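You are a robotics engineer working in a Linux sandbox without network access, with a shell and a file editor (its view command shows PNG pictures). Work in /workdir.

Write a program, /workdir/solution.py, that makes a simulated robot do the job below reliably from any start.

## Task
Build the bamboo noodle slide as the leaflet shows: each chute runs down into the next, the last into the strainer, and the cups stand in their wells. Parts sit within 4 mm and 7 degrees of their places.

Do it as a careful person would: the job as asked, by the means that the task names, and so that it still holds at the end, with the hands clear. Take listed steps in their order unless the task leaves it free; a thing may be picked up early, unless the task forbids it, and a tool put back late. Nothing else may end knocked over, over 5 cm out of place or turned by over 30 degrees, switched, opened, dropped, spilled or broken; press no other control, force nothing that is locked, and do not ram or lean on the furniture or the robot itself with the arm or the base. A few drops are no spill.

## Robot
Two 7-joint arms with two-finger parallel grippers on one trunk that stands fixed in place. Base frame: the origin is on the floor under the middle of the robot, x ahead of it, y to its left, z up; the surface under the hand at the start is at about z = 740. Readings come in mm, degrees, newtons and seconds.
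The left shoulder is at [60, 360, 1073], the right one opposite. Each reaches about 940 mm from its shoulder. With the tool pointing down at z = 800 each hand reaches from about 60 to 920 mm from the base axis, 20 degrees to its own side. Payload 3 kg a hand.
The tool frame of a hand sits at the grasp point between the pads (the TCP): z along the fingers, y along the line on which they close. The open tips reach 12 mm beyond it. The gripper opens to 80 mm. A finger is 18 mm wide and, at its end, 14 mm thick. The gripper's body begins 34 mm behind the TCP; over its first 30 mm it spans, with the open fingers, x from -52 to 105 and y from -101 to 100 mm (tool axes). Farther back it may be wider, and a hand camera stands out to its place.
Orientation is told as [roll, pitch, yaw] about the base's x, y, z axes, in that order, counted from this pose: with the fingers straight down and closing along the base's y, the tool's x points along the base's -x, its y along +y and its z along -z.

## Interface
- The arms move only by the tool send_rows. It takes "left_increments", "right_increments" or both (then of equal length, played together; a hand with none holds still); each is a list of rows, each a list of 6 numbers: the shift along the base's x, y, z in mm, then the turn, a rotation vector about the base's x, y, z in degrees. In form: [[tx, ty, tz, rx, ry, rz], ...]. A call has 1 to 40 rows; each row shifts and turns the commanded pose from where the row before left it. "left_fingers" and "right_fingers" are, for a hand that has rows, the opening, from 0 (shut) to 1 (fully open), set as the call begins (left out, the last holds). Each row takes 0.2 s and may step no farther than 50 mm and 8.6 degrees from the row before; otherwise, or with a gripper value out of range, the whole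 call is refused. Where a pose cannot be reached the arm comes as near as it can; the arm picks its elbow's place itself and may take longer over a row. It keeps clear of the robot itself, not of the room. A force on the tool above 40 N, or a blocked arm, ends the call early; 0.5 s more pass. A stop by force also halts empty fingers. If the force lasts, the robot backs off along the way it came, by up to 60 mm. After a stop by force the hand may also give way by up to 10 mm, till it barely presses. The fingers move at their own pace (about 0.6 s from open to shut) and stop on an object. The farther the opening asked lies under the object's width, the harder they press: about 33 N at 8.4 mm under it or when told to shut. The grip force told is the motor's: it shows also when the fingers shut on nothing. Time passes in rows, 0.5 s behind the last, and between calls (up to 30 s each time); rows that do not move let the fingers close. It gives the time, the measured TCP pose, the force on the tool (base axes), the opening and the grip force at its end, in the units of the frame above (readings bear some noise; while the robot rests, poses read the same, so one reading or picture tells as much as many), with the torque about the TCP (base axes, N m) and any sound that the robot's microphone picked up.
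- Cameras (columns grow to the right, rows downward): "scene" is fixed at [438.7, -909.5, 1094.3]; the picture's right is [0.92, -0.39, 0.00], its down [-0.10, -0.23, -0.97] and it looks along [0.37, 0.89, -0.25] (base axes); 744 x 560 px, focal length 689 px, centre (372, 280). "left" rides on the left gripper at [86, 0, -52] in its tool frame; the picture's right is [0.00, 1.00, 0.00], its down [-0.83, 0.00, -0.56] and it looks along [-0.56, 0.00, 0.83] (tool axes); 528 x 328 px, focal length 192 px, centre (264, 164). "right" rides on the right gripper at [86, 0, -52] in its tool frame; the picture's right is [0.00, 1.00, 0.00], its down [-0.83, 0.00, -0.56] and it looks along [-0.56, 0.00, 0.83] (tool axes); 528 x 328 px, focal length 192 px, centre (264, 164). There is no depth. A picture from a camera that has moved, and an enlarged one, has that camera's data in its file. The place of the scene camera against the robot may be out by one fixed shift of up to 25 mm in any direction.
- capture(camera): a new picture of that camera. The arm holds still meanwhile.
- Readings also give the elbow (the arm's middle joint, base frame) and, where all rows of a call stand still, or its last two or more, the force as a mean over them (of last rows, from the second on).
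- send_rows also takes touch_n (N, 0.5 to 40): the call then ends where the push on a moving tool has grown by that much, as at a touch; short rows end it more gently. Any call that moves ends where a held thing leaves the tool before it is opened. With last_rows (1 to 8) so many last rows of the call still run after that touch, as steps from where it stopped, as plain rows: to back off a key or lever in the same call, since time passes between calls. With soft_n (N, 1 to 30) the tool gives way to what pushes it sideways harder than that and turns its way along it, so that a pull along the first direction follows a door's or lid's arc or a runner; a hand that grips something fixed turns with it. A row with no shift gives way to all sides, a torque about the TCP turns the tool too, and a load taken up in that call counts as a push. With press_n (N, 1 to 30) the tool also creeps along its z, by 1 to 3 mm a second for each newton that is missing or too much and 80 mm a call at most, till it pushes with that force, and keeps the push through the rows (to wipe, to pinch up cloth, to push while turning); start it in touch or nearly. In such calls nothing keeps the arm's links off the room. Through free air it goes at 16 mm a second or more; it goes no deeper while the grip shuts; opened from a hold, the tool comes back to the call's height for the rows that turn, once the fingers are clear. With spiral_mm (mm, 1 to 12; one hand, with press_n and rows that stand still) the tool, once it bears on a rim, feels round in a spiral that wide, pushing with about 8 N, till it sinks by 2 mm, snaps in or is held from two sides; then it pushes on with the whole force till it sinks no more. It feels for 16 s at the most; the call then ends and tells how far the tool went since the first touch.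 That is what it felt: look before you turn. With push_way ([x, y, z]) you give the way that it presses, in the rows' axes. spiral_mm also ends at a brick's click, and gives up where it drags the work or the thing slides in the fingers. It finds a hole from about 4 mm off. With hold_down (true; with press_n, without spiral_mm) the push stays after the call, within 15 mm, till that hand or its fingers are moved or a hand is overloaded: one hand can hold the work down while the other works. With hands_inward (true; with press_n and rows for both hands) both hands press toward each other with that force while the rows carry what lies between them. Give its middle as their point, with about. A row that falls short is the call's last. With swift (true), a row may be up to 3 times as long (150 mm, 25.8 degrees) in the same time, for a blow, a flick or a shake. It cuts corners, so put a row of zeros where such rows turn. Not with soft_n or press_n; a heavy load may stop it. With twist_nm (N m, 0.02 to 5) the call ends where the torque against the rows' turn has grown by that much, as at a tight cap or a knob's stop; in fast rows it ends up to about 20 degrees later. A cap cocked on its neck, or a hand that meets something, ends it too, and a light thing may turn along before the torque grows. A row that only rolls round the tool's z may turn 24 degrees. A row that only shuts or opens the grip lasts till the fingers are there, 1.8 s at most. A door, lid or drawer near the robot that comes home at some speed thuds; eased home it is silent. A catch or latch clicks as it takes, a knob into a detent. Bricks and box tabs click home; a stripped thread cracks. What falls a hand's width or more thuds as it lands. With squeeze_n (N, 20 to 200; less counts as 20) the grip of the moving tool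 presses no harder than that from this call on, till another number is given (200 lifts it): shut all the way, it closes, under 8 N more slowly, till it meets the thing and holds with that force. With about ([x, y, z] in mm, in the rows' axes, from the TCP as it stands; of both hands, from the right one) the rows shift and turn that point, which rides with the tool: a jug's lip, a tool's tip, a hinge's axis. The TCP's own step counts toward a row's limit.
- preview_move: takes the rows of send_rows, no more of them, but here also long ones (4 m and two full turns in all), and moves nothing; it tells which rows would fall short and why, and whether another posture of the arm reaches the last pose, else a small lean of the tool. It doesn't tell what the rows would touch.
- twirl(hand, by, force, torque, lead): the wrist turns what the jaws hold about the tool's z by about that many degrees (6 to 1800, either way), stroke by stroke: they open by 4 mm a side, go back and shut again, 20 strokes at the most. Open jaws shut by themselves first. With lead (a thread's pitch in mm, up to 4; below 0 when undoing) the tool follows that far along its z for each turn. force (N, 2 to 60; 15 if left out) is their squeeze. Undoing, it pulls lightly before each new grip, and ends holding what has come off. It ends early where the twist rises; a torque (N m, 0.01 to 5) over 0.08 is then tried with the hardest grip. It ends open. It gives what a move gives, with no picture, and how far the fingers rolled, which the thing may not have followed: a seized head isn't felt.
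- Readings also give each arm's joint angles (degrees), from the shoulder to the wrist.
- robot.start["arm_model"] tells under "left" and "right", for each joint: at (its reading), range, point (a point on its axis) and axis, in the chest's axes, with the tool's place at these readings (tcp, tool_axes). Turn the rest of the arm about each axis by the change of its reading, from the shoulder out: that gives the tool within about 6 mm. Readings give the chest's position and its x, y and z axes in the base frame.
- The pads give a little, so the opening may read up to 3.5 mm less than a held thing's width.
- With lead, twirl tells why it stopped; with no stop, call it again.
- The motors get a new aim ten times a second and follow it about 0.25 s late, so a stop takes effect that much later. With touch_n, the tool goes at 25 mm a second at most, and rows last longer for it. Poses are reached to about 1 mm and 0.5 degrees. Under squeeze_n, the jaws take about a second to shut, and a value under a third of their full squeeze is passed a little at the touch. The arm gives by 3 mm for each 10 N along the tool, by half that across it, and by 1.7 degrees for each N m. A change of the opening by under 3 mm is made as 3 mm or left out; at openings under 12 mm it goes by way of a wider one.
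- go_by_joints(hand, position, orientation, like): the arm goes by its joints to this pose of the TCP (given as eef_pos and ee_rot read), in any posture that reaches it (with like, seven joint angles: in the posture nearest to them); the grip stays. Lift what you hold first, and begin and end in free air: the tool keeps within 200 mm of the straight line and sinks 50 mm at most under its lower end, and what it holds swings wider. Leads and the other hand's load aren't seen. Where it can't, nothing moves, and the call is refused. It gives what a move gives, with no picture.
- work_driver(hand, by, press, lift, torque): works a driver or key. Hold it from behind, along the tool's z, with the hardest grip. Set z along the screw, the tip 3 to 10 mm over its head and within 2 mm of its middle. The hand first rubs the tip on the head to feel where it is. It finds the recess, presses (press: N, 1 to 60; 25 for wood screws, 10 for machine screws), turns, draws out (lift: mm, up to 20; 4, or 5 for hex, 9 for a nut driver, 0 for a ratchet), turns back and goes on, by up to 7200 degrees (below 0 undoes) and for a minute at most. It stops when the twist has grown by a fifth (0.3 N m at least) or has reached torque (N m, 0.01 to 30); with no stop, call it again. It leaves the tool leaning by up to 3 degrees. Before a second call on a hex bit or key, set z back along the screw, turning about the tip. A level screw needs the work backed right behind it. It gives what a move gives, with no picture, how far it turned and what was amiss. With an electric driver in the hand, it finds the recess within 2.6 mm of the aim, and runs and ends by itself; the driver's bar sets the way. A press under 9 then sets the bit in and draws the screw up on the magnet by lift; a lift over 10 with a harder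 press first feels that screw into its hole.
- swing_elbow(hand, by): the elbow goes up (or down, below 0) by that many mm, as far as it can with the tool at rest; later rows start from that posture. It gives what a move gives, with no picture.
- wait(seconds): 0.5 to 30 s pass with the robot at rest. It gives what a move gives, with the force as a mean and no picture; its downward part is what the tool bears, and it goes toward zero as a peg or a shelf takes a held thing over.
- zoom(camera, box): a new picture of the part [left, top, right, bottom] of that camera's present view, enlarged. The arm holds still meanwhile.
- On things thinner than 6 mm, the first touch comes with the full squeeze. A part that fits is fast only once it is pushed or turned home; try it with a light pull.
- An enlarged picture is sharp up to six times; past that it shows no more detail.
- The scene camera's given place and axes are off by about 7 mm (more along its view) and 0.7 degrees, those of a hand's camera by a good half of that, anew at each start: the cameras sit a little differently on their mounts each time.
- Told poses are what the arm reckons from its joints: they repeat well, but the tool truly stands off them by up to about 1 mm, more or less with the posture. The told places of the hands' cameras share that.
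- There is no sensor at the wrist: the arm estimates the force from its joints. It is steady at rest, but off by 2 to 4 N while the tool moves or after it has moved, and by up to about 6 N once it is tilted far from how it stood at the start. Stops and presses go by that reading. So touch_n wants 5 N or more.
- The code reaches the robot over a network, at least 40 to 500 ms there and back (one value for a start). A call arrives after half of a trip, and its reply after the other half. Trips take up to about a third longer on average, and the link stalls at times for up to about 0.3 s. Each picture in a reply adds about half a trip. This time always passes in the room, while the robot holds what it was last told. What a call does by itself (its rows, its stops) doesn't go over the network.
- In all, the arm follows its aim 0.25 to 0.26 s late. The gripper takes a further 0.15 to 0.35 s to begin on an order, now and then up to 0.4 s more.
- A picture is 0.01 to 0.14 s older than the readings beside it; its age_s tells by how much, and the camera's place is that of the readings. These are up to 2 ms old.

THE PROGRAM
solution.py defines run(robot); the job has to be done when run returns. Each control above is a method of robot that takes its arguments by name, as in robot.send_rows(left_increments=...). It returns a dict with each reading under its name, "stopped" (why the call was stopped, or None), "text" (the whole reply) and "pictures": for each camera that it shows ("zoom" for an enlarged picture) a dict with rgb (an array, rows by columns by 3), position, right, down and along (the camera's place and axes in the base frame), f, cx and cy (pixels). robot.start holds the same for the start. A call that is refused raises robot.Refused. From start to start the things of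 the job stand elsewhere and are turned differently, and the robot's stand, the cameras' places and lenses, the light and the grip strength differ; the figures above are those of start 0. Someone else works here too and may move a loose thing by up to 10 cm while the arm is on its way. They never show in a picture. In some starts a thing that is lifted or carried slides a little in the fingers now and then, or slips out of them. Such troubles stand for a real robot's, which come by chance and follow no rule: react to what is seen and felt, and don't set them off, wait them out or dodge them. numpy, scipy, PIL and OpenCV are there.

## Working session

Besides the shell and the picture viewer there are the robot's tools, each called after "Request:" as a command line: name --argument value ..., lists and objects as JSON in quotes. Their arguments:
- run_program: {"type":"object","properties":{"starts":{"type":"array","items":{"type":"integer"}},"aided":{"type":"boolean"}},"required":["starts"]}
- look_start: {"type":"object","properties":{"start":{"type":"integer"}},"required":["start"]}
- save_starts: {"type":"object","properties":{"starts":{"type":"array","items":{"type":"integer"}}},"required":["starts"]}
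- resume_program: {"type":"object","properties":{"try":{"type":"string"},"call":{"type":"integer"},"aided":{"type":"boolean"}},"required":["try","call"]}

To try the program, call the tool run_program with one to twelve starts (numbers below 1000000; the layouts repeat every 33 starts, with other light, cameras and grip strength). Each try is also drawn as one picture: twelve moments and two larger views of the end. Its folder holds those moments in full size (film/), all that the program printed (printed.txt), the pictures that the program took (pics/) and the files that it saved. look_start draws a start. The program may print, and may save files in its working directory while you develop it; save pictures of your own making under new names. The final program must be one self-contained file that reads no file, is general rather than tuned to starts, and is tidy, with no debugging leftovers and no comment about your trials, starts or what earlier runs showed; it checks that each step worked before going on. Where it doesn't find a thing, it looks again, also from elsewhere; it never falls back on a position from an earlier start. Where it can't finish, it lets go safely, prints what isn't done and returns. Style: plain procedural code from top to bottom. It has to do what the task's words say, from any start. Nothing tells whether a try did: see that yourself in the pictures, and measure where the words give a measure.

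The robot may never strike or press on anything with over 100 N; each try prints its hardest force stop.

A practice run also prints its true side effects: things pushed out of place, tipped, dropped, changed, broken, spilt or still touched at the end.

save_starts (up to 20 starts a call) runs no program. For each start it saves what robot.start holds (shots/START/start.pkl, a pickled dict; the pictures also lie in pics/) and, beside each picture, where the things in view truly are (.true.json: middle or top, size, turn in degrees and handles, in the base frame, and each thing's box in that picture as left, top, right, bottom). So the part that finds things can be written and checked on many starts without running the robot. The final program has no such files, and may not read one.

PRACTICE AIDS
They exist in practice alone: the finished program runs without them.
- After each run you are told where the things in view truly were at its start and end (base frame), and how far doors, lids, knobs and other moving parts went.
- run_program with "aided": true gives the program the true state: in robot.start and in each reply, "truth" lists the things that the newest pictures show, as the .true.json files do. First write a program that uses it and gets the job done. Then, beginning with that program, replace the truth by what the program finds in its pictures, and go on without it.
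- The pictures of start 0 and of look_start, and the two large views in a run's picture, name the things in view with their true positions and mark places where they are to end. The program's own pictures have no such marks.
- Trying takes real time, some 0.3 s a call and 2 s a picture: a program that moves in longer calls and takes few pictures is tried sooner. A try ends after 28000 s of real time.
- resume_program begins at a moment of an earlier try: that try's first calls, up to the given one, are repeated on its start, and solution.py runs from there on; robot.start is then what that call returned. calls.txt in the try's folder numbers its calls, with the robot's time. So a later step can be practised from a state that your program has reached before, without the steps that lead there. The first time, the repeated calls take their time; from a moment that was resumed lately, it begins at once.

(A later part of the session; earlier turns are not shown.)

```bash
cd /workdir && cat -n src/c_vision.py
```

```text
     1	
     2	
     3	# ---------------------------------------------------------------- pictures
     4	
     5	def view_of(picture, mount, shake, blinds):
     6	    """A picture with what is needed to read it. Pictures from one standpoint share their shake."""
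     7	    left, _, right = np.linalg.svd(np.c_[picture["right"], picture["down"], picture["along"]])
     8	    image = cv2.GaussianBlur(np.asarray(picture["rgb"], np.float32), (0, 0), 0.8)
     9	    return dict(told=frame(picture["position"], left @ right), mount=mount, shake=shake, f=picture["f"],
    10	                centre=np.array([picture["cx"] - 0.5, picture["cy"] - 0.5]), size=np.array(image.shape[1::-1]),
    11	                logs=np.log(image + 12), blinds=blinds)
    12	
    13	
    14	def lens_of(view):
    15	    """The true pose of the camera: the told one, with its mount's error and this standpoint's own."""
    16	    return nudged(view["told"] @ frame(view["mount"][:3], turn(view["mount"][3:])), view["shake"])
    17	
    18	
    19	def project(view, points):
    20	    seen = carry(inverse(lens_of(view)), points)
    21	    depth = np.maximum(seen[..., 2:], 1e-3)
    22	    pixels = seen[..., :2] / depth * view["f"] + view["centre"]
    23	    inside = (depth[..., 0] > 15) & (pixels > 3).all(-1) & (pixels < view["size"] - 4).all(-1)
    24	    return pixels, depth[..., 0], inside
    25	
    26	
    27	def hidden(points, eye, bodies, margin=-0.25):
    28	    """Which points lie behind one of the convex bodies, seen from the eye."""
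    29	    covered = np.zeros(len(points), bool)
    30	    rays = points - eye
    31	    lengths = np.linalg.norm(rays, axis=1)
    32	    for pose, body in bodies:
    33	        middle = carry(pose, body["middle"]) - eye
    34	        along = np.clip(rays @ middle / lengths ** 2, 0, 1)
    35	        near = ~covered & (np.linalg.norm(rays * along[:, None] - middle, axis=1) < body["radius"] + margin + 1)
    36	        if near.any():
    37	            normals = body["planes"][:, :3] @ pose[:3, :3].T
    38	            offsets = body["planes"][:, 3] - normals @ pose[:3, 3] - margin
    39	            at_point, at_eye = points[near] @ normals.T + offsets, normals @ eye + offsets
    40	            crossing = at_point / np.where(at_point == at_eye, 1e-9, at_point - at_eye)
    41	            enters = np.where(at_point > 0, np.where(at_eye > 0, 2, crossing), 0).max(1)
    42	            leaves = np.where((at_eye > 0) & (at_point <= 0), crossing, 1).min(1)
    43	            covered[near] = enters < leaves
    44	    return covered
    45	
    46	
    47	def bodies_of(things):
    48	    return [(thing["pose"], body) for thing in things for body in MODELS[thing["kind"]]["solids"]]
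    49	
    50	
    51	def visible_edges(thing, view, others):
    52	    """The thing's edge samples that this view should show, in the thing's own frame."""
    53	    shape, pose, eye = MODELS[thing["kind"]], thing["pose"], lens_of(view)[:3, 3]
    54	    edges = shape["edges"].copy()
    55	    if lean_of(pose) > 20:
    56	        edges[hidden(carry(pose, edges[:, :3] + 2 * edges[:, 6:9]), eye, bodies_of([thing])), 9] = ANY
    57	    walls = [barrel_edges(wall, carry(inverse(pose), eye)) for wall in shape["walls"]]
    58	    edges = np.vstack([edges] + [samples[seen] for samples, seen in walls])
    59	    edges = edges[project(view, carry(pose, edges[:, :3]))[2]]
    60	    if len(edges):
    61	        edges = edges[~hidden(carry(pose, edges[:, :3]), eye, bodies_of([thing]))]
    62	    if len(edges):
    63	        points = carry(pose, edges[:, :3])
    64	        around = bodies_of([other for other in others if other is not thing])
    65	        edges = edges[~(hidden(points, eye, around) | hidden(points, eye, view["blinds"], 1.5))]
    66	    return edges
    67	
    68	
    69	def measure_edges(view, edges, span):
    70	    """For edge samples in the base frame: how far off the picture's edge is (pixels), its contrast,
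    71	    and the pixels that a sample moves across itself for each mm along the base's axes."""
    72	    lens = lens_of(view)
    73	    pixels, depth, _ = project(view, edges[:, :3])
    74	    sheet = np.cross(edges[:, :3] - lens[:3, 3], edges[:, 3:6])
    75	    sheet *= np.where((sheet * edges[:, 6:9]).sum(1) < 0, -1, 1)[:, None]
    76	    normal = sheet @ lens[:3, :2]
    77	    length = np.maximum(np.linalg.norm(normal, axis=1, keepdims=True), 1e-6)
    78	    normal, gain = normal / length, sheet / length * (view["f"] / depth)[:, None]
    79	    reach = int(np.clip(span * view["f"] / np.median(depth), 3, 40))
    80	    steps = np.arange(-reach - 1, reach + 2)
    81	    profile = 0
    82	    for aside in (-1.3, 0, 1.3):
    83	        path = (pixels + aside * normal[:, ::-1] * (1, -1))[:, None] + steps[None, :, None] * normal[:, None]
    84	        profile = profile + cv2.remap(view["logs"], path.astype(np.float32), None, cv2.INTER_LINEAR,
    85	                                      borderMode=cv2.BORDER_REPLICATE) / 3
    86	    light = np.exp(profile)
    87	    slope = np.linalg.norm(light[:, 2:] - light[:, :-2], axis=2)
    88	    change = profile[:, 2:] - profile[:, :-2]
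    89	    fitting = (change * TINTS[edges[:, 9].astype(int)][:, None]).sum(2) >= 0
    90	    peak = np.zeros(slope.shape, bool)
    91	    peak[:, 1:-1] = (slope[:, 1:-1] >= slope[:, 2:]) & (slope[:, 1:-1] >= slope[:, :-2])
    92	    contrast = np.linalg.norm(change, axis=2) * (peak & fitting)
    93	    merit = np.sqrt(np.minimum(contrast, 0.5)) * np.exp(-2.0 * (steps[1:-1] / reach) ** 2)
    94	    best, rows = merit.argmax(1).clip(1, 2 * reach - 1), np.arange(len(edges))
    95	    before, top, after = slope[rows, best - 1], slope[rows, best], slope[rows, best + 1]
    96	    between = np.clip(0.5 * (before - after) / np.minimum(before - 2 * top + after, -1e-6), -0.5, 0.5)
    97	    return steps[1:-1][best] + between, contrast[rows, best], gain
    98	
    99	
   100	def adjust(groups, views, others, spans, shake=None, mount=None):
   101	    """Fits poses to the pictures' edges, searching the given spans (mm) in turn. Each group is a list of
   102	    things that move as one, a frame to move them in, and how far they may be off in it (6 values).
   103	    The cameras' shakes and mounts are fitted too if their leeway is given."""
   104	    shakes = list({id(view["shake"]): view["shake"] for view in views}.values()) if shake is not None else []
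   105	    mounts = list({id(view["mount"]): view["mount"] for view in views}.values()) if mount is not None else []
   106	    slot = {id(values): 6 * (len(groups) + k) for k, values in enumerate(shakes + mounts)}
   107	    leeway = np.concatenate([group[2] for group in groups] + [shake] * len(shakes) + [mount] * len(mounts))
   108	    moved = np.concatenate([np.zeros(6 * len(groups))] + shakes + mounts)
   109	    around = list({id(thing): thing for thing in others + [t for group in groups for t in group[0]]}.values())
   110	    for count, span in enumerate(spans):
   111	        if count % 3 == 0:
   112	            shown = [(k, thing, view, visible_edges(thing, view, around))
   113	                     for k, group in enumerate(groups) for thing in group[0] for view in views]
   114	        weights, pull = np.diag(1 / leeway ** 2), -moved / leeway ** 2
   115	        for k, thing, view, edges in shown:
   116	            if len(edges) < 6:
   117	                continue
   118	            edges, lens = placed(thing["pose"], edges), lens_of(view)
   119	            miss, contrast, gain = measure_edges(view, edges, span)
   120	            rates = np.zeros((len(edges), len(moved)))
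   121	            rates[:, 6 * k:][:, :6] = leverage(edges[:, :3], gain, groups[k][1])
   122	            if shakes:
   123	                rates[:, slot[id(view["shake"])]:][:, :6] = -leverage(edges[:, :3], gain, frame(lens[:3, 3]))
   124	            if mounts:
   125	                rates[:, slot[id(view["mount"])]:][:, :6] = -leverage(edges[:, :3], gain, lens)
   126	            scale = np.maximum(0.7, 0.4 * span * np.linalg.norm(gain, axis=1))
   127	            trust = np.clip(contrast / 0.12 - 0.25, 0, 1) / ((1 + (miss / scale) ** 2) * np.maximum(scale, 1.2)) ** 2
   128	            weights += rates.T @ (rates * trust[:, None])
   129	            pull += rates.T @ (trust * miss)
   130	        step = np.linalg.solve(weights, pull)
   131	        moved += step
   132	        for k, (things, pivot, _) in enumerate(groups):
   133	            motion = pivot @ nudged(np.eye(4), step[6 * k:][:6]) @ inverse(pivot)
   134	            for thing in things:
   135	                thing["pose"] = motion @ thing["pose"]
   136	        for values in shakes + mounts:
   137	            values += step[slot[id(values)]:][:6]
   138	
   139	
   140	def leverage(points, gain, pivot):
   141	    """Pixels that edge samples move for each mm along, and each degree about, the pivot's axes."""
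   142	    return np.c_[gain @ pivot[:3, :3], np.radians(np.cross(points - pivot[:3, 3], gain)) @ pivot[:3, :3]]
   143	
   144	
   145	def support(thing, views, others, within=0.7, plain=False, beyond=None):
   146	    """The share of the thing's visible, tinted edges that the pictures bear out, and their number.
   147	    Beyond is an axis of the thing and a distance along it, where the edges that count begin."""
   148	    hits = count = 0
   149	    for view in views:
   150	        edges = visible_edges(thing, view, others)
   151	        edges = edges[(edges[:, 9] != ANY) | plain]
   152	        edges = edges if beyond is None else edges[edges[:, beyond[0]] > beyond[1]]
   153	        if len(edges) >= 6:
   154	            miss, contrast, gain = measure_edges(view, placed(thing["pose"], edges), 2 * within)
   155	            hits += ((np.abs(miss) < np.maximum(1.0, within * np.linalg.norm(gain, axis=1))) & (contrast > 0.06)).sum()
   156	            count += len(edges)
   157	    return hits / max(count, 1), count
   158	
   159	
   160	# ---------------------------------------------------------------- searching
   161	
   162	def clues_of(view, table):
   163	    """Maps of each tint against the table's colour, of what is neither table nor wood, and of the tints' edges
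   164	    in eight directions."""
   165	    if "clues" not in view:
   166	        pixels, _, inside = project(view, block(range(580, 1000, 20), range(-440, 460, 20), [table]))
   167	        columns, rows = pixels[inside].round().astype(int).T
   168	        plain = view["logs"][rows, columns] if inside.sum() > 30 else view["logs"].reshape(-1, 3)
   169	        logs = view["logs"] - np.median(plain, axis=0)
   170	        tinted, reddish, yellowish = logs @ TINTS[1:].T, logs[..., 0] - logs[..., 1], logs[..., 1] - logs[..., 2]
   171	        colours = np.clip(tinted / np.float32([0.35, 0.35, 0.45, 0.6, 0.4, 0.35]), 0, 1)
   172	        colours[..., DARK - 1] = 1 - colours[..., BRIGHT - 1]
   173	        wooden = np.clip((reddish - 0.14) / 0.08, 0, 1) * np.clip((yellowish - reddish / 4) / 0.06, 0, 1)
   174	        strange = np.max([logs.mean(2) / 0.17, np.abs(yellowish) / 0.12, np.abs(reddish) / 0.15], axis=0)
   175	        strange = cv2.medianBlur(np.clip(strange - 1, 0, 1) * (1 - wooden), 3)
   176	        across, down = (cv2.Sobel(tinted, cv2.CV_32F, *order, scale=0.25) for order in ((1, 0), (0, 1)))
   177	        slope, heading = np.hypot(across, down), np.arctan2(down, across)
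   178	        strength = np.clip(slope / np.float32([0.22, 0.22, 0.2, 0.25, 0.2, 0.12]), 0, 1)
   179	        edges = [(255 * strength * np.clip(4 * np.cos(heading - k * np.pi / 4) - 2.7, 0, 1)).astype(np.uint8)
   180	                 for k in range(8)]
   181	        view["clues"] = dict(colours=cv2.dilate((255 * np.dstack([colours, strange])).astype(np.uint8), np.ones((3, 3))),
   182	                             free=uncovered(view, []), edges={0: np.stack(edges)})
   183	    return view["clues"]
   184	
   185	
   186	def uncovered(view, bodies):
   187	    """A map of where the picture shows neither the hands nor these bodies."""
   188	    free = np.ones(view["size"][::-1], np.uint8)
   189	    for pose, body in view["blinds"] + bodies:
   190	        corners, depth, _ = project(view, carry(pose, body["corners"]))
   191	        if (depth > 10).sum() > 2:
   192	            cv2.fillConvexPoly(free, cv2.convexHull(corners[depth > 10].round().astype(np.int32)), 0)
   193	    return cv2.erode(free, np.ones((5, 5)))
   194	
   195	
   196	def widened(clues, reach):
   197	    """The edge maps spread by so many pixels to all sides, and the stride at which they are kept."""
   198	    stride = (reach + 3) // 2
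   199	    if reach not in clues["edges"]:
   200	        kernel, first = np.ones((2 * reach + 1, 2 * reach + 1)), (stride - 1) // 2
   201	        layers = [cv2.dilate(layer, kernel)[first::stride, first::stride] for layer in clues["edges"][0]]
   202	        clues["edges"][reach] = np.pad(np.stack(layers), ((0, 0), (0, 1), (0, 1), (0, 0)))
   203	    return clues["edges"][reach], stride
   204	
   205	
   206	def look_up(view, clues, points):
   207	    """Rows and columns of points in the camera's frame, and which of them are in plain sight."""
   208	    depth = np.maximum(points[..., 2], 1)
   209	    columns = (points[..., 0] / depth * view["f"] + view["centre"][0] + 0.5).astype(np.int32)
   210	    rows = (points[..., 1] / depth * view["f"] + view["centre"][1] + 0.5).astype(np.int32)
   211	    seen = (depth > 15) & (columns >= 0) & (rows >= 0) & (columns < view["size"][0]) & (rows < view["size"][1])
   212	    rows, columns = rows * seen, columns * seen
   213	    return rows, columns, seen & (clues["free"][rows, columns] > 0)
   214	
   215	
   216	def likeness(marks, poses, views, table, slack=0.0):
   217	    """For many poses at once, how well coloured spots fit, or with a slack (mm) how well edge marks do."""
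   218	    if len(poses) > 3000:
   219	        return np.concatenate([likeness(marks, part, views, table, slack) for part in np.array_split(poses, 2)])
   220	    marks, tints = marks.astype(np.float32), marks[:, 9 if slack else 3].astype(int) - 1
   221	    total, count = np.zeros(len(poses)), np.zeros(len(poses))
   222	    for view in views:
   223	        clues = clues_of(view, table)
   224	        local = (inverse(lens_of(view)) @ poses).astype(np.float32)
   225	        axes = local[:, :3, :3].transpose(0, 2, 1)
   226	        points = marks[:, :3] @ axes + local[:, None, :3, 3]
   227	        if slack:
   228	            sheet = np.cross(points, marks[:, 3:6] @ axes)
   229	            sheet /= np.linalg.norm(sheet, axis=2, keepdims=True) + 1e-6
   230	            points += sheet * marks[:, 10:]
   231	            sheet *= np.sign((sheet * (marks[:, 6:9] @ axes)).sum(2, keepdims=True) - marks[:, 10:])
   232	        rows, columns, seen = look_up(view, clues, points)
   233	        if not seen.any():
   234	            continue
   235	        if slack:
   236	            maps, stride = widened(clues, int(min(slack * view["f"] / np.median(points[..., 2][seen]) + 0.3, 12)))
   237	            heading = np.round(np.arctan2(sheet[..., 1], sheet[..., 0]) * 4 / np.pi).astype(int) % 8
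   238	            values = maps[heading, rows // stride, columns // stride, tints]
   239	        else:
   240	            values = clues["colours"][rows, columns, tints]
   241	        total += (values * seen).sum(1) / 255
   242	        count += seen.sum(1)
   243	    return total / (count + 0.4 * len(marks))
   244	
   245	
   246	def merits(kind, poses, views, table, slack, fallen):
   247	    """How well the edges and the colours of a kind of thing fit at each of these poses."""
   248	    shape = MODELS[kind]
   249	    colours = likeness(shape["bulk" if fallen else "spots"], poses, views, table)
   250	    return likeness(shape["marks"], poses, views, table, slack) + (1.0 if fallen else 0.3) * colours
   251	
   252	
   253	def polish(kind, pose, pivot, leeway, views, table, slacks, tries=200, fallen=False):
   254	    """Random search round a pose, moved in the pivot's frame, narrowing as it goes."""
   255	    chance = np.random.default_rng(0)
   256	    for slack in slacks:
   257	        steps = chance.normal(size=(tries, 6)) * leeway * slack / slacks[0] * chance.uniform(0.3, 1.3, (tries, 1))
   258	        steps[0] = 0
   259	        motions = np.tile(np.eye(4), (tries, 1, 1))
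   260	        motions[:, :3, :3], motions[:, :3, 3] = Rotation.from_rotvec(np.radians(steps[:, 3:])).as_matrix(), steps[:, :3]
   261	        poses = pivot @ motions @ inverse(pivot) @ pose
   262	        scores = merits(kind, poses, views, table, slack, fallen)
   263	        pose = poses[scores.argmax()]
   264	    return pose, scores.max()
   265	
   266	
   267	def peaks(kind, poses, scores, apart, most):
   268	    """The best of the poses that are not much like a better one, each with a frame at its middle."""
   269	    middles, found = poses[:, :3, :3] @ MODELS[kind]["middle"] + poses[:, :3, 3], []
   270	    ways = poses[:, :3, 2:3] if MODELS[kind]["symmetry"] < 360 else poses[:, :3, :3]
   271	    while len(found) < most and scores.max(initial=0) > 0.3:
   272	        best = scores.argmax()
   273	        found.append((poses[best], frame(middles[best])))
   274	        same_way = (ways * ways[best]).sum(1).min(1) > 0.85
   275	        scores[(np.linalg.norm(middles - middles[best], axis=1) < apart) & same_way] = 0
   276	    return found
   277	
   278	
   279	def standing_guesses(kind, places, views, table, most):
   280	    """The likeliest poses for a thing that stands on one of the places, each with its merit."""
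   281	    large, round_ = MODELS[kind]["radius"] > 150, MODELS[kind]["symmetry"] < 360
   282	    poses = []
   283	    for yaw in [0] if round_ else range(-60, 61, 6) if kind == "leaflet" else range(0, 360, 6 if large else 12):
   284	        turned = np.tile(upright(0, 0, 0, yaw), (len(places), 1, 1))
   285	        turned[:, :3, 3] = places
   286	        scores = likeness(MODELS[kind]["spots"], turned, views, table)
   287	        order = np.argsort(-scores)[:3000 if round_ or kind == "leaflet" else 600]
   288	        poses.append(turned[order[(scores[order] > 0.35) | large]])
   289	    poses, slack = np.concatenate(poses), 10.0 if large else 3.6
   290	    leeway = np.array([slack, slack, 0, 0, 0, 0 if round_ else 3 if large else 6])
   291	    found = [polish(kind, pose, pivot, leeway, views, table, (slack, 0.7 * slack, 1.5, 1))
   292	             for pose, pivot in peaks(kind, poses, merits(kind, poses, views, table, slack, False), 7 * slack, most)]
   293	    return sorted(found, key=lambda entry: -entry[1])
   294	
   295	
   296	def fallen_guesses(kind, places, views, table, count=240000):
   297	    """The likeliest poses for a part that lies or leans in any way on the table, the board or other parts,
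   298	    with some point of it at one of the places."""
   299	    shape, chance = MODELS[kind], np.random.default_rng(0)
   300	    lying = [turn((0, 0, yaw)) @ rest[:3, :3] for rest in [np.eye(4)] + shape["rests"] for yaw in range(0, 360, 2)]
   301	    axes = np.vstack([lying, Rotation.from_quat(chance.normal(size=(5000, 4))).as_matrix()])
   302	    axes = axes if shape["rests"] else axes[axes[:, 2, 2] > 0.2]
   303	    picks = chance.integers(chance.choice((len(lying), len(axes), len(axes)), count))
   304	    poses = np.tile(np.eye(4), (count, 1, 1))
   305	    poses[:, :3, :3] = axes[picks]
   306	    poses[:, :3, 3] = chance.choice(places, count) - (axes[picks] @ chance.choice(shape["skin"], count)[..., None])[..., 0]
   307	    height = poses[:, 2, 3] + (axes[:, 2] @ shape["skin"].T).min(1)[picks] - table
   308	    poses[:, 2, 3] += np.select([height < 11, height < 35], [-height, BOARD_TOP - height])
   309	    poses = poses[np.argsort(-likeness(shape["bulk"], poses, views, table))[:24000]]
   310	    leeway = np.array([9, 9, 7, 13, 13, 13]) * np.minimum(1, [1] * 3 + [55 / shape["radius"]] * 3)
   311	    found = [polish(kind, pose, pivot, leeway, views, table, (7, 7, 6, 5, 4, 4, 3, 3, 2, 2, 1.5), 250, True)
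   312	             for pose, pivot in peaks(kind, poses, merits(kind, poses, views, table, 7, True), 16, 40)]
   313	    return sorted(found, key=lambda entry: -entry[1])[:20]
```

```bash
cd /workdir && cat -n src/d_plan.py | sed -n 1,290p
```

```text
     1	
     2	
     3	# ---------------------------------------------------------------- the leaflet's steps and the map
     4	
     5	STEPS = ([("tub", "tub", "board", upright(*TUB_WELL, WELL_FLOOR)), ("strainer", "strainer", "tub", upright(0, 0, 11.2))]
     6	         + [("cup %d" % (k + 1), "cup", "board", upright(*well, WELL_FLOOR)) for k, well in enumerate(CUP_WELLS)]
     7	         + [(name, name, "board", upright(*place, BOARD_TOP)) for name, place in zip(POSTS, PEG_PLACES)]
     8	         + [("chute %d" % (k + 1), "chute", name, upright(0, 0, POSTS[name] - PEG, yaw))
     9	            for k, (name, yaw) in enumerate(zip(POSTS, (180, -90, 0, 0)))]
    10	         + [("spout", "spout", "post 5", upright(0, 0, POSTS["post 5"] - PEG))])
    11	STEPS = {name: dict(kind=kind, base=base, seat=seat) for name, kind, base, seat in STEPS}
    12	PARTS = {step["kind"]: sum(other["kind"] == step["kind"] for other in STEPS.values()) for step in STEPS.values()}
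    13	FLOW = ["spout", "chute 4", "chute 3", "chute 2", "chute 1", "strainer"]
    14	world = {}
    15	
    16	
    17	def new_thing(kind, pose, lost=False):
    18	    """An entry of the map. Its step is the one that it has fulfilled; a lost thing keeps its last pose."""
    19	    return dict(kind=kind, pose=pose, step=None, lost=lost, sought=False, failed=[], tries=0, moves=0)
    20	
    21	
    22	def present():
    23	    return [thing for thing in world["things"] if not thing["lost"]]
    24	
    25	
    26	def missing():
    27	    return [thing for thing in world["things"] if thing["lost"]]
    28	
    29	
    30	def loose_parts():
    31	    return [thing for thing in present() if thing["step"] is None and thing["kind"] in PARTS]
    32	
    33	
    34	def borne_by(thing):
    35	    return [other for other in present() if other["step"] in STEPS and STEPS[other["step"]]["base"] == thing["step"]]
    36	
    37	
    38	def held_down_by(thing):
    39	    """What has to come off before a built part can: what it bears, and what pours into it."""
    40	    return borne_by(thing) + [other for other in present() if (other["step"], thing["step"]) in zip(FLOW, FLOW[1:])]
    41	
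    42	
    43	def is_done(name):
    44	    return any(thing["step"] == name for thing in present())
    45	
    46	
    47	def seat_of(name):
    48	    """Where the part of this step belongs, with the board where it is now."""
    49	    return world["board"]["pose"] if name == "board" else seat_of(STEPS[name]["base"]) @ STEPS[name]["seat"]
    50	
    51	
    52	def skin_of(thing):
    53	    return carry(thing["pose"], MODELS[thing["kind"]]["skin"])
    54	
    55	
    56	def middle_of(thing):
    57	    return carry(thing["pose"], MODELS[thing["kind"]]["middle"])
    58	
    59	
    60	def is_standing(thing):
    61	    return lean_of(thing["pose"]) < 4 and abs(thing["pose"][2, 3] - world["table"]) < 4
    62	
    63	
    64	def has_fallen(thing):
    65	    return thing["step"] is None and thing["kind"] in PARTS and not is_standing(thing)
    66	
    67	
    68	def over_board(points, margin=0):
    69	    return (np.abs(carry(inverse(world["board"]["pose"]), points)[:, :2]) < (190 + margin, 98.5 + margin)).all(1)
    70	
    71	
    72	# ---------------------------------------------------------------- reach and room
    73	
    74	STANDOFF = 45.0
    75	HOVER = 24.0
    76	LIFT = 32.0
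    77	AMPLE = 30.0
    78	STEEPEST = -0.45
    79	SWEEP = 34.0
    80	TRIES_A_PART = 12
    81	TRIES_IN_ALL = 70
    82	
    83	
    84	def posture(hand, tool):
    85	    """Where the wrist and the elbow will be for this tool pose, how far the arm is stretched, and how
    86	    far the last joint is turned toward the robot's middle."""
    87	    shoulder, axis = world["shoulders"][hand], tool[:3, 2]
    88	    flange = tool[:3, 3] - 207 * axis
    89	    inward = (shoulder - flange) * (1, 1, 0.5)
    90	    offset = unit(inward - (inward @ axis) * axis)
    91	    wrist = flange + 88 * offset
    92	    stretch = np.linalg.norm(wrist - shoulder)
    93	    along = (wrist - shoulder) / stretch
    94	    middle = min((stretch ** 2 + 326.6 ** 2 - 392.8 ** 2) / (2 * stretch), 326.0)
    95	    elbow = shoulder + middle * along + np.sqrt(326.6 ** 2 - middle ** 2) * unit((0, 0, 1) - along[2] * along)
    96	    twist = SIDE[hand] * np.degrees(np.arctan2(-offset @ tool[:3, 1], offset @ tool[:3, 0]))
    97	    return wrist, elbow, stretch, (twist + 135) % 360 - 135
    98	
    99	
   100	def strain(hand, tool, farthest=715.0):
   101	    """How awkward a tool pose is for an arm: infinite where it cannot take it."""
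   102	    wrist, elbow, stretch, twist = posture(hand, tool)
   103	    drop = np.degrees(np.arcsin(unit(elbow - wrist)[2])) + 12
   104	    outward = unit((wrist - world["shoulders"][hand]) * (1, 1, 0))
   105	    bend = 90 - drop - np.degrees(np.arctan2(tool[:3, 2] @ outward, -tool[2, 2]))
   106	    if not (330 < stretch < farthest and -107 < twist < 197 and bend > -15 and tool[2, 2] < STEEPEST):
   107	        return np.inf
   108	    return max(0, stretch - 675) / 25 + max(0, stretch - 705) / 2 + max(0, 15 - bend) / 25 + max(0, abs(twist - 45) - 125) / 40
   109	
   110	
   111	def cloud(parts):
   112	    """Sets of points as one, sorted from the top down."""
   113	    points = np.vstack(parts + [np.zeros((1, 3))])
   114	    return points[np.argsort(-points[:, 2])]
   115	
   116	
   117	def surroundings(*without):
   118	    """The surface points of everything on the table but the given things."""
   119	    return cloud([skin_of(thing) for thing in world["things"] if all(thing is not other for other in without)])
   120	
   121	
   122	def fixed_points():
   123	    return surroundings(*loose_parts(), *missing())
   124	
   125	
   126	def gap(bodies, points, floor=True):
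   127	    """The least distance from convex bodies to the points, the table and the board, up to AMPLE."""
   128	    least = AMPLE
   129	    for pose, body in bodies:
   130	        corners = carry(pose, body["corners"])
   131	        low, high = corners.min(0) - least, corners.max(0) + least
   132	        near = points[:np.searchsorted(-points[:, 2], -low[2])]
   133	        near = near[((near > low) & (near < high)).all(1)]
   134	        if len(near):
   135	            normals = body["planes"][:, :3] @ pose[:3, :3].T
   136	            least = min(least, (near @ normals.T + body["planes"][:, 3] - normals @ pose[:3, 3]).max(1).min())
   137	        if floor and low[2] < world["table"] + BOARD_TOP:
   138	            local = carry(inverse(world["board"]["pose"]), corners)
   139	            least = min(least, corners[:, 2].min() - world["table"], (np.abs(local) - (190, 98.5, BOARD_TOP)).max(1).min())
   140	    return least
   141	
   142	
   143	def room(hand, tool, opening, points, load=None):
   144	    """The least distance from the hand, the forearm and the load (kind and pose in the tool) to anything."""
   145	    bodies = [(tool, body) for body in fingers_at(opening) + HAND]
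   146	    if load is not None:
   147	        bodies += [(tool @ load[1], body) for body in MODELS[load[0]]["solids"]]
   148	    wrist, elbow, _, _ = posture(hand, tool)
   149	    near = points[:np.searchsorted(-points[:, 2], 70 + AMPLE - wrist[2])] - wrist
   150	    forearm = elbow - wrist
   151	    along = np.clip(near @ forearm / (forearm @ forearm), 0, 1)
   152	    arm = np.linalg.norm(near - along[:, None] * forearm, axis=1).min(initial=np.inf) - 70
   153	    return min(gap(bodies, points), arm, wrist[2] - 70 - world["table"])
   154	
   155	
   156	def backed(tool, distance):
   157	    return tool @ frame((0, 0, -distance))
   158	
   159	
   160	def raised(pose, height):
   161	    return shifted(pose, (0, 0, height))
   162	
   163	
   164	def grip_fits(kind, grip):
   165	    """Whether the open hand gets to this grip without touching the part itself."""
   166	    if "fits" not in grip:
   167	        skin, bodies = cloud([MODELS[kind]["skin"]]), fingers_at(grip["opening"]) + HAND
   168	        grip["fits"] = all(gap([(backed(grip["tool"], back), body) for body in bodies], skin, False) > 1
   169	                           for back in (0, 12, 25))
   170	    return grip["fits"]
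   171	
   172	
   173	def access(hand, tool, opening, points, lift=(0, 0, LIFT)):
   174	    """What it costs to come in along the fingers and to leave upward with the part, or the reverse."""
   175	    cost = strain(hand, tool)
   176	    if cost == np.inf:
   177	        return cost
   178	    ways = [backed(tool, STANDOFF), shifted(tool, lift), backed(tool, STANDOFF / 2)]
   179	    cost, least = max(cost, strain(hand, ways[0]), strain(hand, ways[1])), AMPLE
   180	    for pose in [tool] + ways:
   181	        if cost < np.inf and least > 2.5:
   182	            least = min(least, room(hand, pose, opening, points))
   183	    return cost + max(0, 14 - least) ** 2 / 22 if least > 2.5 else np.inf
   184	
   185	
   186	def way_out(kind, pose, points):
   187	    """A shift that lifts a part from this pose past whatever is over it, or None. From its seat it must go straight up."""
   188	    shape, ways = MODELS[kind], [np.array([0, 0, LIFT])]
   189	    points = points[np.linalg.norm(points - carry(pose, shape["middle"]), axis=1) < shape["radius"] + 1.3 * LIFT]
   190	    if lean_of(pose) > 10 or pose[2, 3] < world["table"] + 5:
   191	        ways += list(ring(18, LIFT, 8)) + list(ring(32, 0.7 * LIFT, 8))
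   192	    for way in ways:
   193	        inside = [carry(inverse(shifted(pose, share * way)), points) for share in (0, 0.35, 0.7, 1)]
   194	        distances = np.min([(inside @ body["planes"][:, :3].T + body["planes"][:, 3]).max(2) for body in shape["solids"]], 0)
   195	        if not ((distances[0] > 0) & (distances.min(0) < -4)).any():
   196	            return way
   197	    return None
   198	
   199	
   200	def grip_costs(kind, pose, points, partner=None):
   201	    """For each hand and family of grips, the cost of each heading on a part at this pose. Given other
   202	    such costs, only the grips that can serve there too are weighed."""
   203	    points = points[np.linalg.norm(points[:, :2] - pose[:2, 3], axis=1) < 330 + 2 * MODELS[kind]["radius"]]
   204	    costs = {hand: [np.full(len(family), np.inf) for family in GRIPS[kind]] for hand in HANDS}
   205	    lift = way_out(kind, pose, points)
   206	    for hand in () if lift is None else HANDS:
   207	        for row, family in enumerate(GRIPS[kind]):
   208	            serves = costs[hand][row] > 0 if partner is None else partner[hand][row] < np.inf
   209	            for column in np.flatnonzero(serves | (MODELS[kind]["symmetry"] < 360 and serves.any())):
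   210	                grip = family[column]
   211	                tool = pose @ grip["tool"]
   212	                if tool[2, 2] < STEEPEST and grip_fits(kind, grip):
   213	                    costs[hand][row][column] = grip["cost"] / 2 + access(hand, tool, grip["opening"], points, lift)
   214	    return costs
   215	
   216	
   217	def lowest(costs):
   218	    return min(row.min() for hand in HANDS for row in costs[hand])
   219	
   220	
   221	def hardship(kind, pose, points):
   222	    """The cost of the best grip on a part at this pose, or of the first one that is easy."""
   223	    least, lift = np.inf, way_out(kind, pose, points)
   224	    for grip in () if lift is None else (grip for family in GRIPS[kind] for grip in family):
   225	        for hand in HANDS:
   226	            if least > 2 and (pose @ grip["tool"])[2, 2] < STEEPEST and grip_fits(kind, grip):
   227	                least = min(least, grip["cost"] / 2 + access(hand, pose @ grip["tool"], grip["opening"], points, lift))
   228	    return least
   229	
   230	
   231	def best_move(thing, takes, goal, gives):
   232	    """The best grip that serves both at the thing's place and at the goal, or at one as good as the goal."""
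   233	    best, symmetry = dict(cost=np.inf), MODELS[thing["kind"]]["symmetry"]
   234	    for hand in HANDS:
   235	        for family, taking, giving in zip(GRIPS[thing["kind"]], takes[hand], gives[hand]):
   236	            if taking.min() + giving.min() >= best["cost"]:
   237	                continue
   238	            headings = np.array([grip["heading"] for grip in family])
   239	            turns = headings[None, :] - headings[:, None]
   240	            swings = np.abs((turns + yaw_of(goal) - yaw_of(thing["pose"]) + 180) % 360 - 180)
   241	            costs = taking[:, None] + giving[None, :] + swings / 250
   242	            if symmetry:
   243	                costs[turns % symmetry != 0] = np.inf
   244	            for k, grip in enumerate(family):
   245	                costs[k] += sum(3 if failed is grip else 1.5 * is_alike(failed, grip)
   246	                                for used, failed in thing["failed"] if used == hand)
   247	            first, second = np.unravel_index(costs.argmin(), costs.shape)
   248	            if costs[first, second] < best["cost"]:
   249	                best = dict(cost=costs[first, second], hand=hand, thing=thing, grip=family[first],
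   250	                            goal=goal @ upright(0, 0, 0, turns[first, second]), step=None)
   251	    return best
   252	
   253	
   254	def is_alike(grip, other):
   255	    return (grip["tool"][:3, :3] * other["tool"][:3, :3]).sum() > 2.8
   256	
   257	
   258	def free_spots(thing, rest=np.eye(4), shun=()):
   259	    """Poses on the open table where the thing could be set down, the handiest first."""
   260	    shape, points, found = MODELS[thing["kind"]], surroundings(thing), []
   261	    any_way = shape["symmetry"] < 360 and abs(rest[2, 2]) > 0.99
   262	    for x, y in block((600, 620, 640, 670, 720, 780, 850), range(-455, 500, 35), [0])[:, :2]:
   263	        for yaw in [yaw_of(world["board"]["pose"])] if any_way else range(0, 360, 45):
   264	            pose = upright(x, y, world["table"], yaw) @ rest
   265	            skin = carry(pose, shape["skin"][::5])
   266	            if skin[:, 0].min() > 555 and not over_board(skin, 12).any():
   267	                around = gap([(pose, body) for body in shape["solids"]], points, False)
   268	                crowd = sum(max(0, 190 - np.linalg.norm(place - (x, y))) for place in shun)
   269	                if around > 14:
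   270	                    found.append((abs(y + 20) / 150 + abs(x - 640) / 100 + (AMPLE - around) / 10 + crowd / 40, pose))
   271	    return [pose for _, pose in sorted(found, key=lambda entry: entry[0])]
   272	
   273	
   274	def takes_of(thing):
   275	    return grip_costs(thing["kind"], thing["pose"], surroundings(thing))
   276	
   277	
   278	def move_aside(thing, takes, goals, outlook=None):
   279	    """The best move to one of these spots of the table. An outlook gives the cost of going on from a spot."""
   280	    points, best, reached, useful = surroundings(thing), dict(cost=np.inf), 0, 0
   281	    for goal in goals if lowest(takes) < np.inf else []:
   282	        move = best_move(thing, takes, goal, grip_costs(thing["kind"], goal, points, takes))
   283	        if move["cost"] < np.inf and outlook:
   284	            reached += 1
   285	            move["cost"] += outlook(move["goal"])
   286	        useful += move["cost"] < np.inf
   287	        if move["cost"] + 0.1 * useful < best["cost"]:
   288	            best = move
   289	        if useful >= (5 if best["cost"] < 6 else 15) or reached >= 80:
   290	            break
```

```bash
cd /workdir && cat -n src/d_plan.py | sed -n 291,540p
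```

```text
   291	    return best
   292	
   293	
   294	def make_room(thing, poses, depth=2, to_sweep=False):
   295	    """A move that takes away a part which hinders the hand at the thing's place or at its goal.
   296	    What is built is only taken off where nothing else helps."""
   297	    places = [pose[:2, 3] for pose in poses]
   298	
   299	    def distance(other):
   300	        return min(np.linalg.norm(middle_of(other)[:2] - place) for place in places) - 2 * MODELS[other["kind"]]["radius"]
   301	
   302	    def hardship_without(others, *added):
   303	        points = cloud([surroundings(thing, *others), *added])
   304	        return sweep_move(thing, points)["cost"] if to_sweep else sum(hardship(thing["kind"], pose, points) for pose in poses)
   305	
   306	    loose = sorted((other for other in loose_parts() if other is not thing and distance(other) < 220), key=distance)
   307	    built = [other for name in STEPS for other in present() if other["step"] == name and other is not thing]
   308	    gone = loose[::-1] if hardship_without(loose) < np.inf else built + loose[::-1]
   309	    now, least = hardship_without([]), hardship_without(gone)
   310	    for other in list(gone) if least + 2 < now else []:
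   311	        fewer = [rest for rest in gone if rest is not other]
   312	        may_stay = not any(other is upper for rest in fewer for upper in held_down_by(rest))
   313	        if may_stay and hardship_without(fewer) < min(now - 1.5, least + (10 if other["step"] else 2.5)):
   314	            gone = fewer
   315	    for other in ([rest for rest in gone if rest["step"] is None] or gone)[::-1] if least + 2 < now else []:
   316	        if not held_down_by(other) and other["moves"] < 4 and other["tries"] < TRIES_A_PART:
   317	            skin = MODELS[other["kind"]]["skin"]
   318	            move = move_aside(other, takes_of(other), free_spots(other, shun=places),
   319	                              lambda spot: max(0, hardship_without(gone, carry(spot, skin)) - least))
   320	            move = make_room(other, [other["pose"]], depth - 1) if move["cost"] == np.inf and depth else move
   321	            if move["cost"] < np.inf:
   322	                return move
   323	    return dict(cost=np.inf)
   324	
   325	
   326	def sweep_move(thing, points):
   327	    """For a part that lies against the board's edge: a sweep away from it with the open fingers astride the part."""
   328	    skin, middle, board, best = skin_of(thing), middle_of(thing), world["board"]["pose"], dict(cost=np.inf)
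   329	    local, everything = carry(inverse(board), middle)[:2], cloud([points, skin])
   330	    away = unit(board[:3, :2] @ (local - np.clip(local, (-190, -98.5), (190, 98.5))))
   331	    goal, heading = shifted(thing["pose"], SWEEP * away), np.degrees(np.arctan2(away[1], away[0]))
   332	    if not over_board(skin, 25).any() or gap(bodies_of([dict(thing, pose=goal)]), points, False) < 5 or not away.any():
   333	        return best
   334	    for along, spin, lean in block((0, 20, -20, 40, -40), (90, 270, 65, 245, 115, 295), (0, 22, -22)):
   335	        tool = tool_of(np.r_[middle[:2], world["table"] + BOARD_TOP + 17, 0, lean, heading + spin]) @ frame((along, 0, 0))
   336	        tool[2, 3], inside = world["table"] + BOARD_TOP + 17, carry(inverse(tool), skin)
   337	        sides = inside[np.abs(inside[:, 0]) < 14, 1]
   338	        if len(sides) > 20 and np.ptp(sides) < 68:
   339	            tool, opening = tool @ frame((0, (sides.min() + sides.max()) / 2, 0)), np.ptp(sides) + 12
   340	            for hand in HANDS:
   341	                cost = abs(along) / 15 + access(hand, tool, opening, everything)
   342	                cost += access(hand, shifted(tool, SWEEP * away), opening, points) if cost < np.inf else 0
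   343	                if cost < best["cost"]:
   344	                    best = dict(cost=cost, hand=hand, thing=thing, sweep=SWEEP * away, step=None, goal=goal,
   345	                                grip=dict(tool=inverse(thing["pose"]) @ tool, opening=opening, width=opening - 12))
   346	    return best
   347	
   348	
   349	def tidy_move(thing):
   350	    """The next move toward standing a fallen or stray part on the open table: at once, by way of laying it on its side,
   351	    by way of putting it down in the open as it is, or by first sweeping it free or making room."""
   352	    kind, takes, points, standing = thing["kind"], takes_of(thing), surroundings(thing), free_spots(thing)
   353	    move, sides = move_aside(thing, takes, standing), [rest for rest in MODELS[kind]["rests"] if abs(rest[2, 2]) < 0.5]
   354	
   355	    def onward(spot, goals):
   356	        return move_aside(thing, grip_costs(kind, spot, points), goals[:120])["cost"]
   357	
   358	    for rest in sides if move["cost"] > 9 and lean_of(thing["pose"]) > 30 else []:
   359	        detour = move_aside(thing, takes, free_spots(thing, rest), lambda spot: onward(spot, standing))
   360	        move = detour if detour["cost"] + 2 * thing["moves"] < move["cost"] else move
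   361	    if move["cost"] == np.inf and sides and thing["moves"] < 7:
   362	        as_it_is = resting(MODELS[kind]["skin"], MODELS[kind]["middle"], tuple(-thing["pose"][2, :3]))
   363	        is_free = gap(bodies_of([thing]), points, False) > 10 and not over_board(skin_of(thing), 5).any()
   364	        lying, worst = free_spots(thing, sides[0]), np.inf if is_free else 20
   365	        move = move_aside(thing, takes, free_spots(thing, as_it_is), lambda spot: min(worst, onward(spot, lying)))
   366	    if move["cost"] == np.inf and thing["moves"] < 7:
   367	        move = sweep_move(thing, points)
   368	    for to_sweep in (False, True):
   369	        move = move if move["cost"] < np.inf else make_room(thing, [thing["pose"]], 2, to_sweep)
   370	    return move
   371	
   372	
   373	def building_move(name):
   374	    """The next move toward this step: a part straight to its place, by way of a spot on the table,
   375	    or first making room."""
   376	    kind, goal, options = STEPS[name]["kind"], seat_of(name), []
   377	    for thing in loose_parts():
   378	        if thing["kind"] == kind and lean_of(thing["pose"]) < 30 and thing["tries"] < TRIES_A_PART:
   379	            takes, gives = (grip_costs(kind, pose, surroundings(thing)) for pose in (thing["pose"], goal))
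   380	            options.append((dict(best_move(thing, takes, goal, gives), step=name), thing, takes, gives))
   381	    best = min((option[0] for option in options), key=lambda move: move["cost"], default=dict(cost=np.inf))
   382	    if best["cost"] < 4.5 or not options:
   383	        return best
   384	    _, thing, takes, gives = min(options, key=lambda option: lowest(option[2]))
   385	    if lowest(takes) + lowest(gives) > 5:
   386	        clearing = make_room(thing, [thing["pose"], goal])
   387	        if clearing["cost"] + 4 < best["cost"]:
   388	            return clearing
   389	    if lowest(gives) < np.inf:
   390	        points = surroundings(thing)
   391	        detour = move_aside(thing, takes, free_spots(thing), lambda spot: best_move(
   392	            dict(thing, pose=spot, failed=[]), grip_costs(kind, spot, points, gives), goal, gives)["cost"])
   393	        if detour["cost"] + 3 + 2 * thing["moves"] < best["cost"]:
   394	            return detour
   395	    return best
   396	
   397	
   398	def rescue_move(name, spared):
   399	    """A move that takes away a loose part which this step would shut in."""
   400	    fixed = fixed_points()
   401	    ahead = cloud([fixed, carry(seat_of(name), MODELS[STEPS[name]["kind"]]["skin"])])
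   402	    for thing in loose_parts():
   403	        if thing is not spared and thing["moves"] < 4 and thing["tries"] < TRIES_A_PART:
   404	            then = hardship(thing["kind"], thing["pose"], ahead)
   405	            if then > 5 and hardship(thing["kind"], thing["pose"], fixed) + 1.5 < then:
   406	                move = move_aside(thing, takes_of(thing), free_spots(thing), lambda spot: hardship(thing["kind"], spot, ahead))
   407	                move = move if move["cost"] < np.inf else make_room(thing, [thing["pose"]])
   408	                if move["cost"] < np.inf:
   409	                    return move
   410	    return None
   411	
   412	
   413	def next_move(may_skip):
   414	    """What to move next: parts that have fallen or are shut in, then for the first step that is still open
   415	    any part that it would shut in, then its own part."""
   416	    for thing in loose_parts():
   417	        is_handy = is_standing(thing) and hardship(thing["kind"], thing["pose"], fixed_points()) < np.inf
   418	        move = dict(cost=np.inf) if is_handy or thing["tries"] >= TRIES_A_PART else tidy_move(thing)
   419	        if move["cost"] < np.inf:
   420	            return move
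   421	    for name in [name for name in STEPS if not is_done(name)][:None if may_skip else 1]:
   422	        move = building_move(name) if is_done(STEPS[name]["base"]) else dict(cost=np.inf)
   423	        if move["cost"] < np.inf:
   424	            return move["step"] and rescue_move(name, move["thing"]) or move
   425	    return None
   426	
   427	
   428	# ---------------------------------------------------------------- paths
   429	
   430	def tool_of(numbers):
   431	    """The tool pose for a place, a lean about the turned x and y axes, and a turn about the vertical."""
   432	    return frame(numbers[:3], turn((0, 0, numbers[5])) @ turn((numbers[3], numbers[4], 0)) @ DOWN)
   433	
   434	
   435	def numbers_of(hand, tool):
   436	    """The reverse of tool_of, with the turn counted as the arm's last joint can take it."""
   437	    _, _, z, w = Rotation.from_matrix(tool[:3, :3] @ DOWN).as_quat()
   438	    spin = np.degrees(2 * np.arctan2(z, w))
   439	    lean = turn_of(turn((0, 0, -spin)) @ tool[:3, :3] @ DOWN)
   440	    outward = tool[:3, 3] - world["shoulders"][hand]
   441	    expected = np.degrees(np.arctan2(outward[1], outward[0])) - SIDE[hand] * posture(hand, tool)[3]
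   442	    return np.r_[tool[:3, 3], lean[:2], spin + 360 * round((expected - spin) / 360)]
   443	
   444	
   445	def length_of(a, b):
   446	    return max(np.linalg.norm(b[:3] - a[:3]), 3.0 * np.linalg.norm(b[3:] - a[3:]))
   447	
   448	
   449	def toll(path, grounded):
   450	    """The length of a path, weighted by its risk. An empty hand is safest high up. A load, which would touch
   451	    the table with the tool at the grounded height, is safest low, off the board, far from the table's edge and well
   452	    within reach."""
   453	    shares = np.linspace(0.05, 0.95, 10)[:, None]
   454	    total = 0.0
   455	    for a, b in zip(path, path[1:]):
   456	        places = a[:3] + shares * (b - a)[:3]
   457	        risk = np.maximum(0, 1000 - places[:, 2]) / 150
   458	        if grounded is not None:
   459	            reach = cdist(places[:, :2], [shoulder[:2] for shoulder in world["shoulders"].values()]).min(1)
   460	            risk = np.abs(places[:, 2] - grounded) / 35 + over_board(places)
   461	            risk += (np.maximum(0, 625 - places[:, 0]) + np.maximum(0, reach - 800)) / 25
   462	        total += length_of(a, b) * (0.7 + risk.mean()) + 30
   463	    return total
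   464	
   465	
   466	def sketches(hand, ends, empty, chance):
   467	    """Many paths to choose from: straight, up and over, and by way of points nearer to the shoulder."""
   468	    def way_out(numbers, rise, back, aside, height, righted):
   469	        inward = unit((world["shoulders"][hand] - numbers[:3]) * (1, 1, 0))
   470	        above = numbers + (0, 0, rise, 0, 0, 0)
   471	        clear = above + np.r_[back * inward + aside * np.cross(inward, (0, 0, 1)), 0, 0, 0]
   472	        clear[2] = max(clear[2], height)
   473	        clear[3:5] *= 1 - righted
   474	        return [above, clear]
   475	
   476	    lower, upper = sorted(at[2] for at in ends)
   477	    pairs = [[[], []]]
   478	    for height in upper + np.arange(0, 330, 30.0):
   479	        for backs in ((0, 0), (130, 0), (0, 130), (130, 130)):
   480	            pairs.append([way_out(at, height - at[2], back, 0, height, 0) for at, back in zip(ends, backs)])
   481	    for _ in range(400):
   482	        height = chance.uniform(lower, upper + 260)
   483	        pairs.append([way_out(at, chance.choice((0.0, 30.0, 60.0, 110.0, 170.0)), chance.uniform(0, 330),
   484	                              chance.uniform(-140, 140), height, chance.choice((0, 1)) * empty) for at in ends])
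   485	    paths = [[ends[0]] + out + back[::-1] + [ends[1]] for out, back in pairs]
   486	    return [[path[0]] + [b for a, b in zip(path, path[1:]) if length_of(a, b) > 1e-6] for path in paths]
   487	
   488	
   489	def varied(path, chance):
   490	    """The path with one waypoint left out, moved, or added."""
   491	    path, k, choice = list(path), chance.integers(1, len(path)), chance.random()
   492	    if choice < 0.15 and k < len(path) - 1:
   493	        return path[:k] + path[k + 1:]
   494	    if choice < 0.45 or k == len(path) - 1:
   495	        path.insert(k, path[k - 1] + chance.random() * (path[k] - path[k - 1]))
   496	    step = chance.normal(size=6) * (70, 70, 50, 0, 0, 25) * (chance.random(6) < 0.6) * chance.choice((0.3, 1.0, 1.6))
   497	    path[k] = path[k] + step
   498	    return path
   499	
   500	
   501	def route(hand, start, end, opening, points, load=None):
   502	    """Waypoints of a free path between two tool poses, or None, and the margin that it keeps."""
   503	    ends = [numbers_of(hand, start), numbers_of(hand, end)]
   504	    slack = [room(hand, pose, opening, points, load) for pose in (start, end)]
   505	    farthest = max(711.0, posture(hand, start)[2] + 1, posture(hand, end)[2] + 1)
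   506	    chance, known, grounded = np.random.default_rng(1), {}, None
   507	    if load is not None:
   508	        grounded = start[2, 3] - carry(start @ load[1], MODELS[load[0]]["skin"])[:, 2].min() + world["table"]
   509	
   510	    def is_clear(numbers, margin):
   511	        tool = tool_of(numbers)
   512	        needed = min([margin] + [least - 1.5 + 0.08 * length_of(numbers, at) for least, at in zip(slack, ends)])
   513	        awkward = strain(hand, tool, farthest) == np.inf and length_of(numbers, ends[0]) > 60
   514	        return not awkward and room(hand, tool, opening, points, load) >= needed
   515	
   516	    def is_free(path, margin):
   517	        keys = [(margin, a.tobytes(), b.tobytes()) for a, b in zip(path, path[1:])]
   518	        if not all(known.get(key, True) for key in keys):
   519	            return False
   520	        for key, a, b in zip(keys, path, path[1:]):
   521	            if key not in known:
   522	                shares = np.linspace(1, 0, int(length_of(a, b) / 14) + 1, endpoint=False)
   523	                known[key] = all(is_clear(a + share * (b - a), margin) for share in shares[np.argsort(-shares * 4 % 1)])
   524	            if not known[key]:
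   525	                return False
   526	        return True
   527	
   528	    paths = sorted(sketches(hand, ends, load is None, chance), key=lambda path: toll(path, grounded))
   529	    for margin in (26, 14, 6, 2.5):
   530	        for path in paths:
   531	            if is_free(path, margin):
   532	                for _ in range(0 if load is None or len(path) < 2 else 700):
   533	                    trial = varied(path, chance)
   534	                    if toll(trial, grounded) < toll(path, grounded) - 3 and is_free(trial, margin):
   535	                        path = trial
   536	                return path, margin
   537	    return None, 0
```

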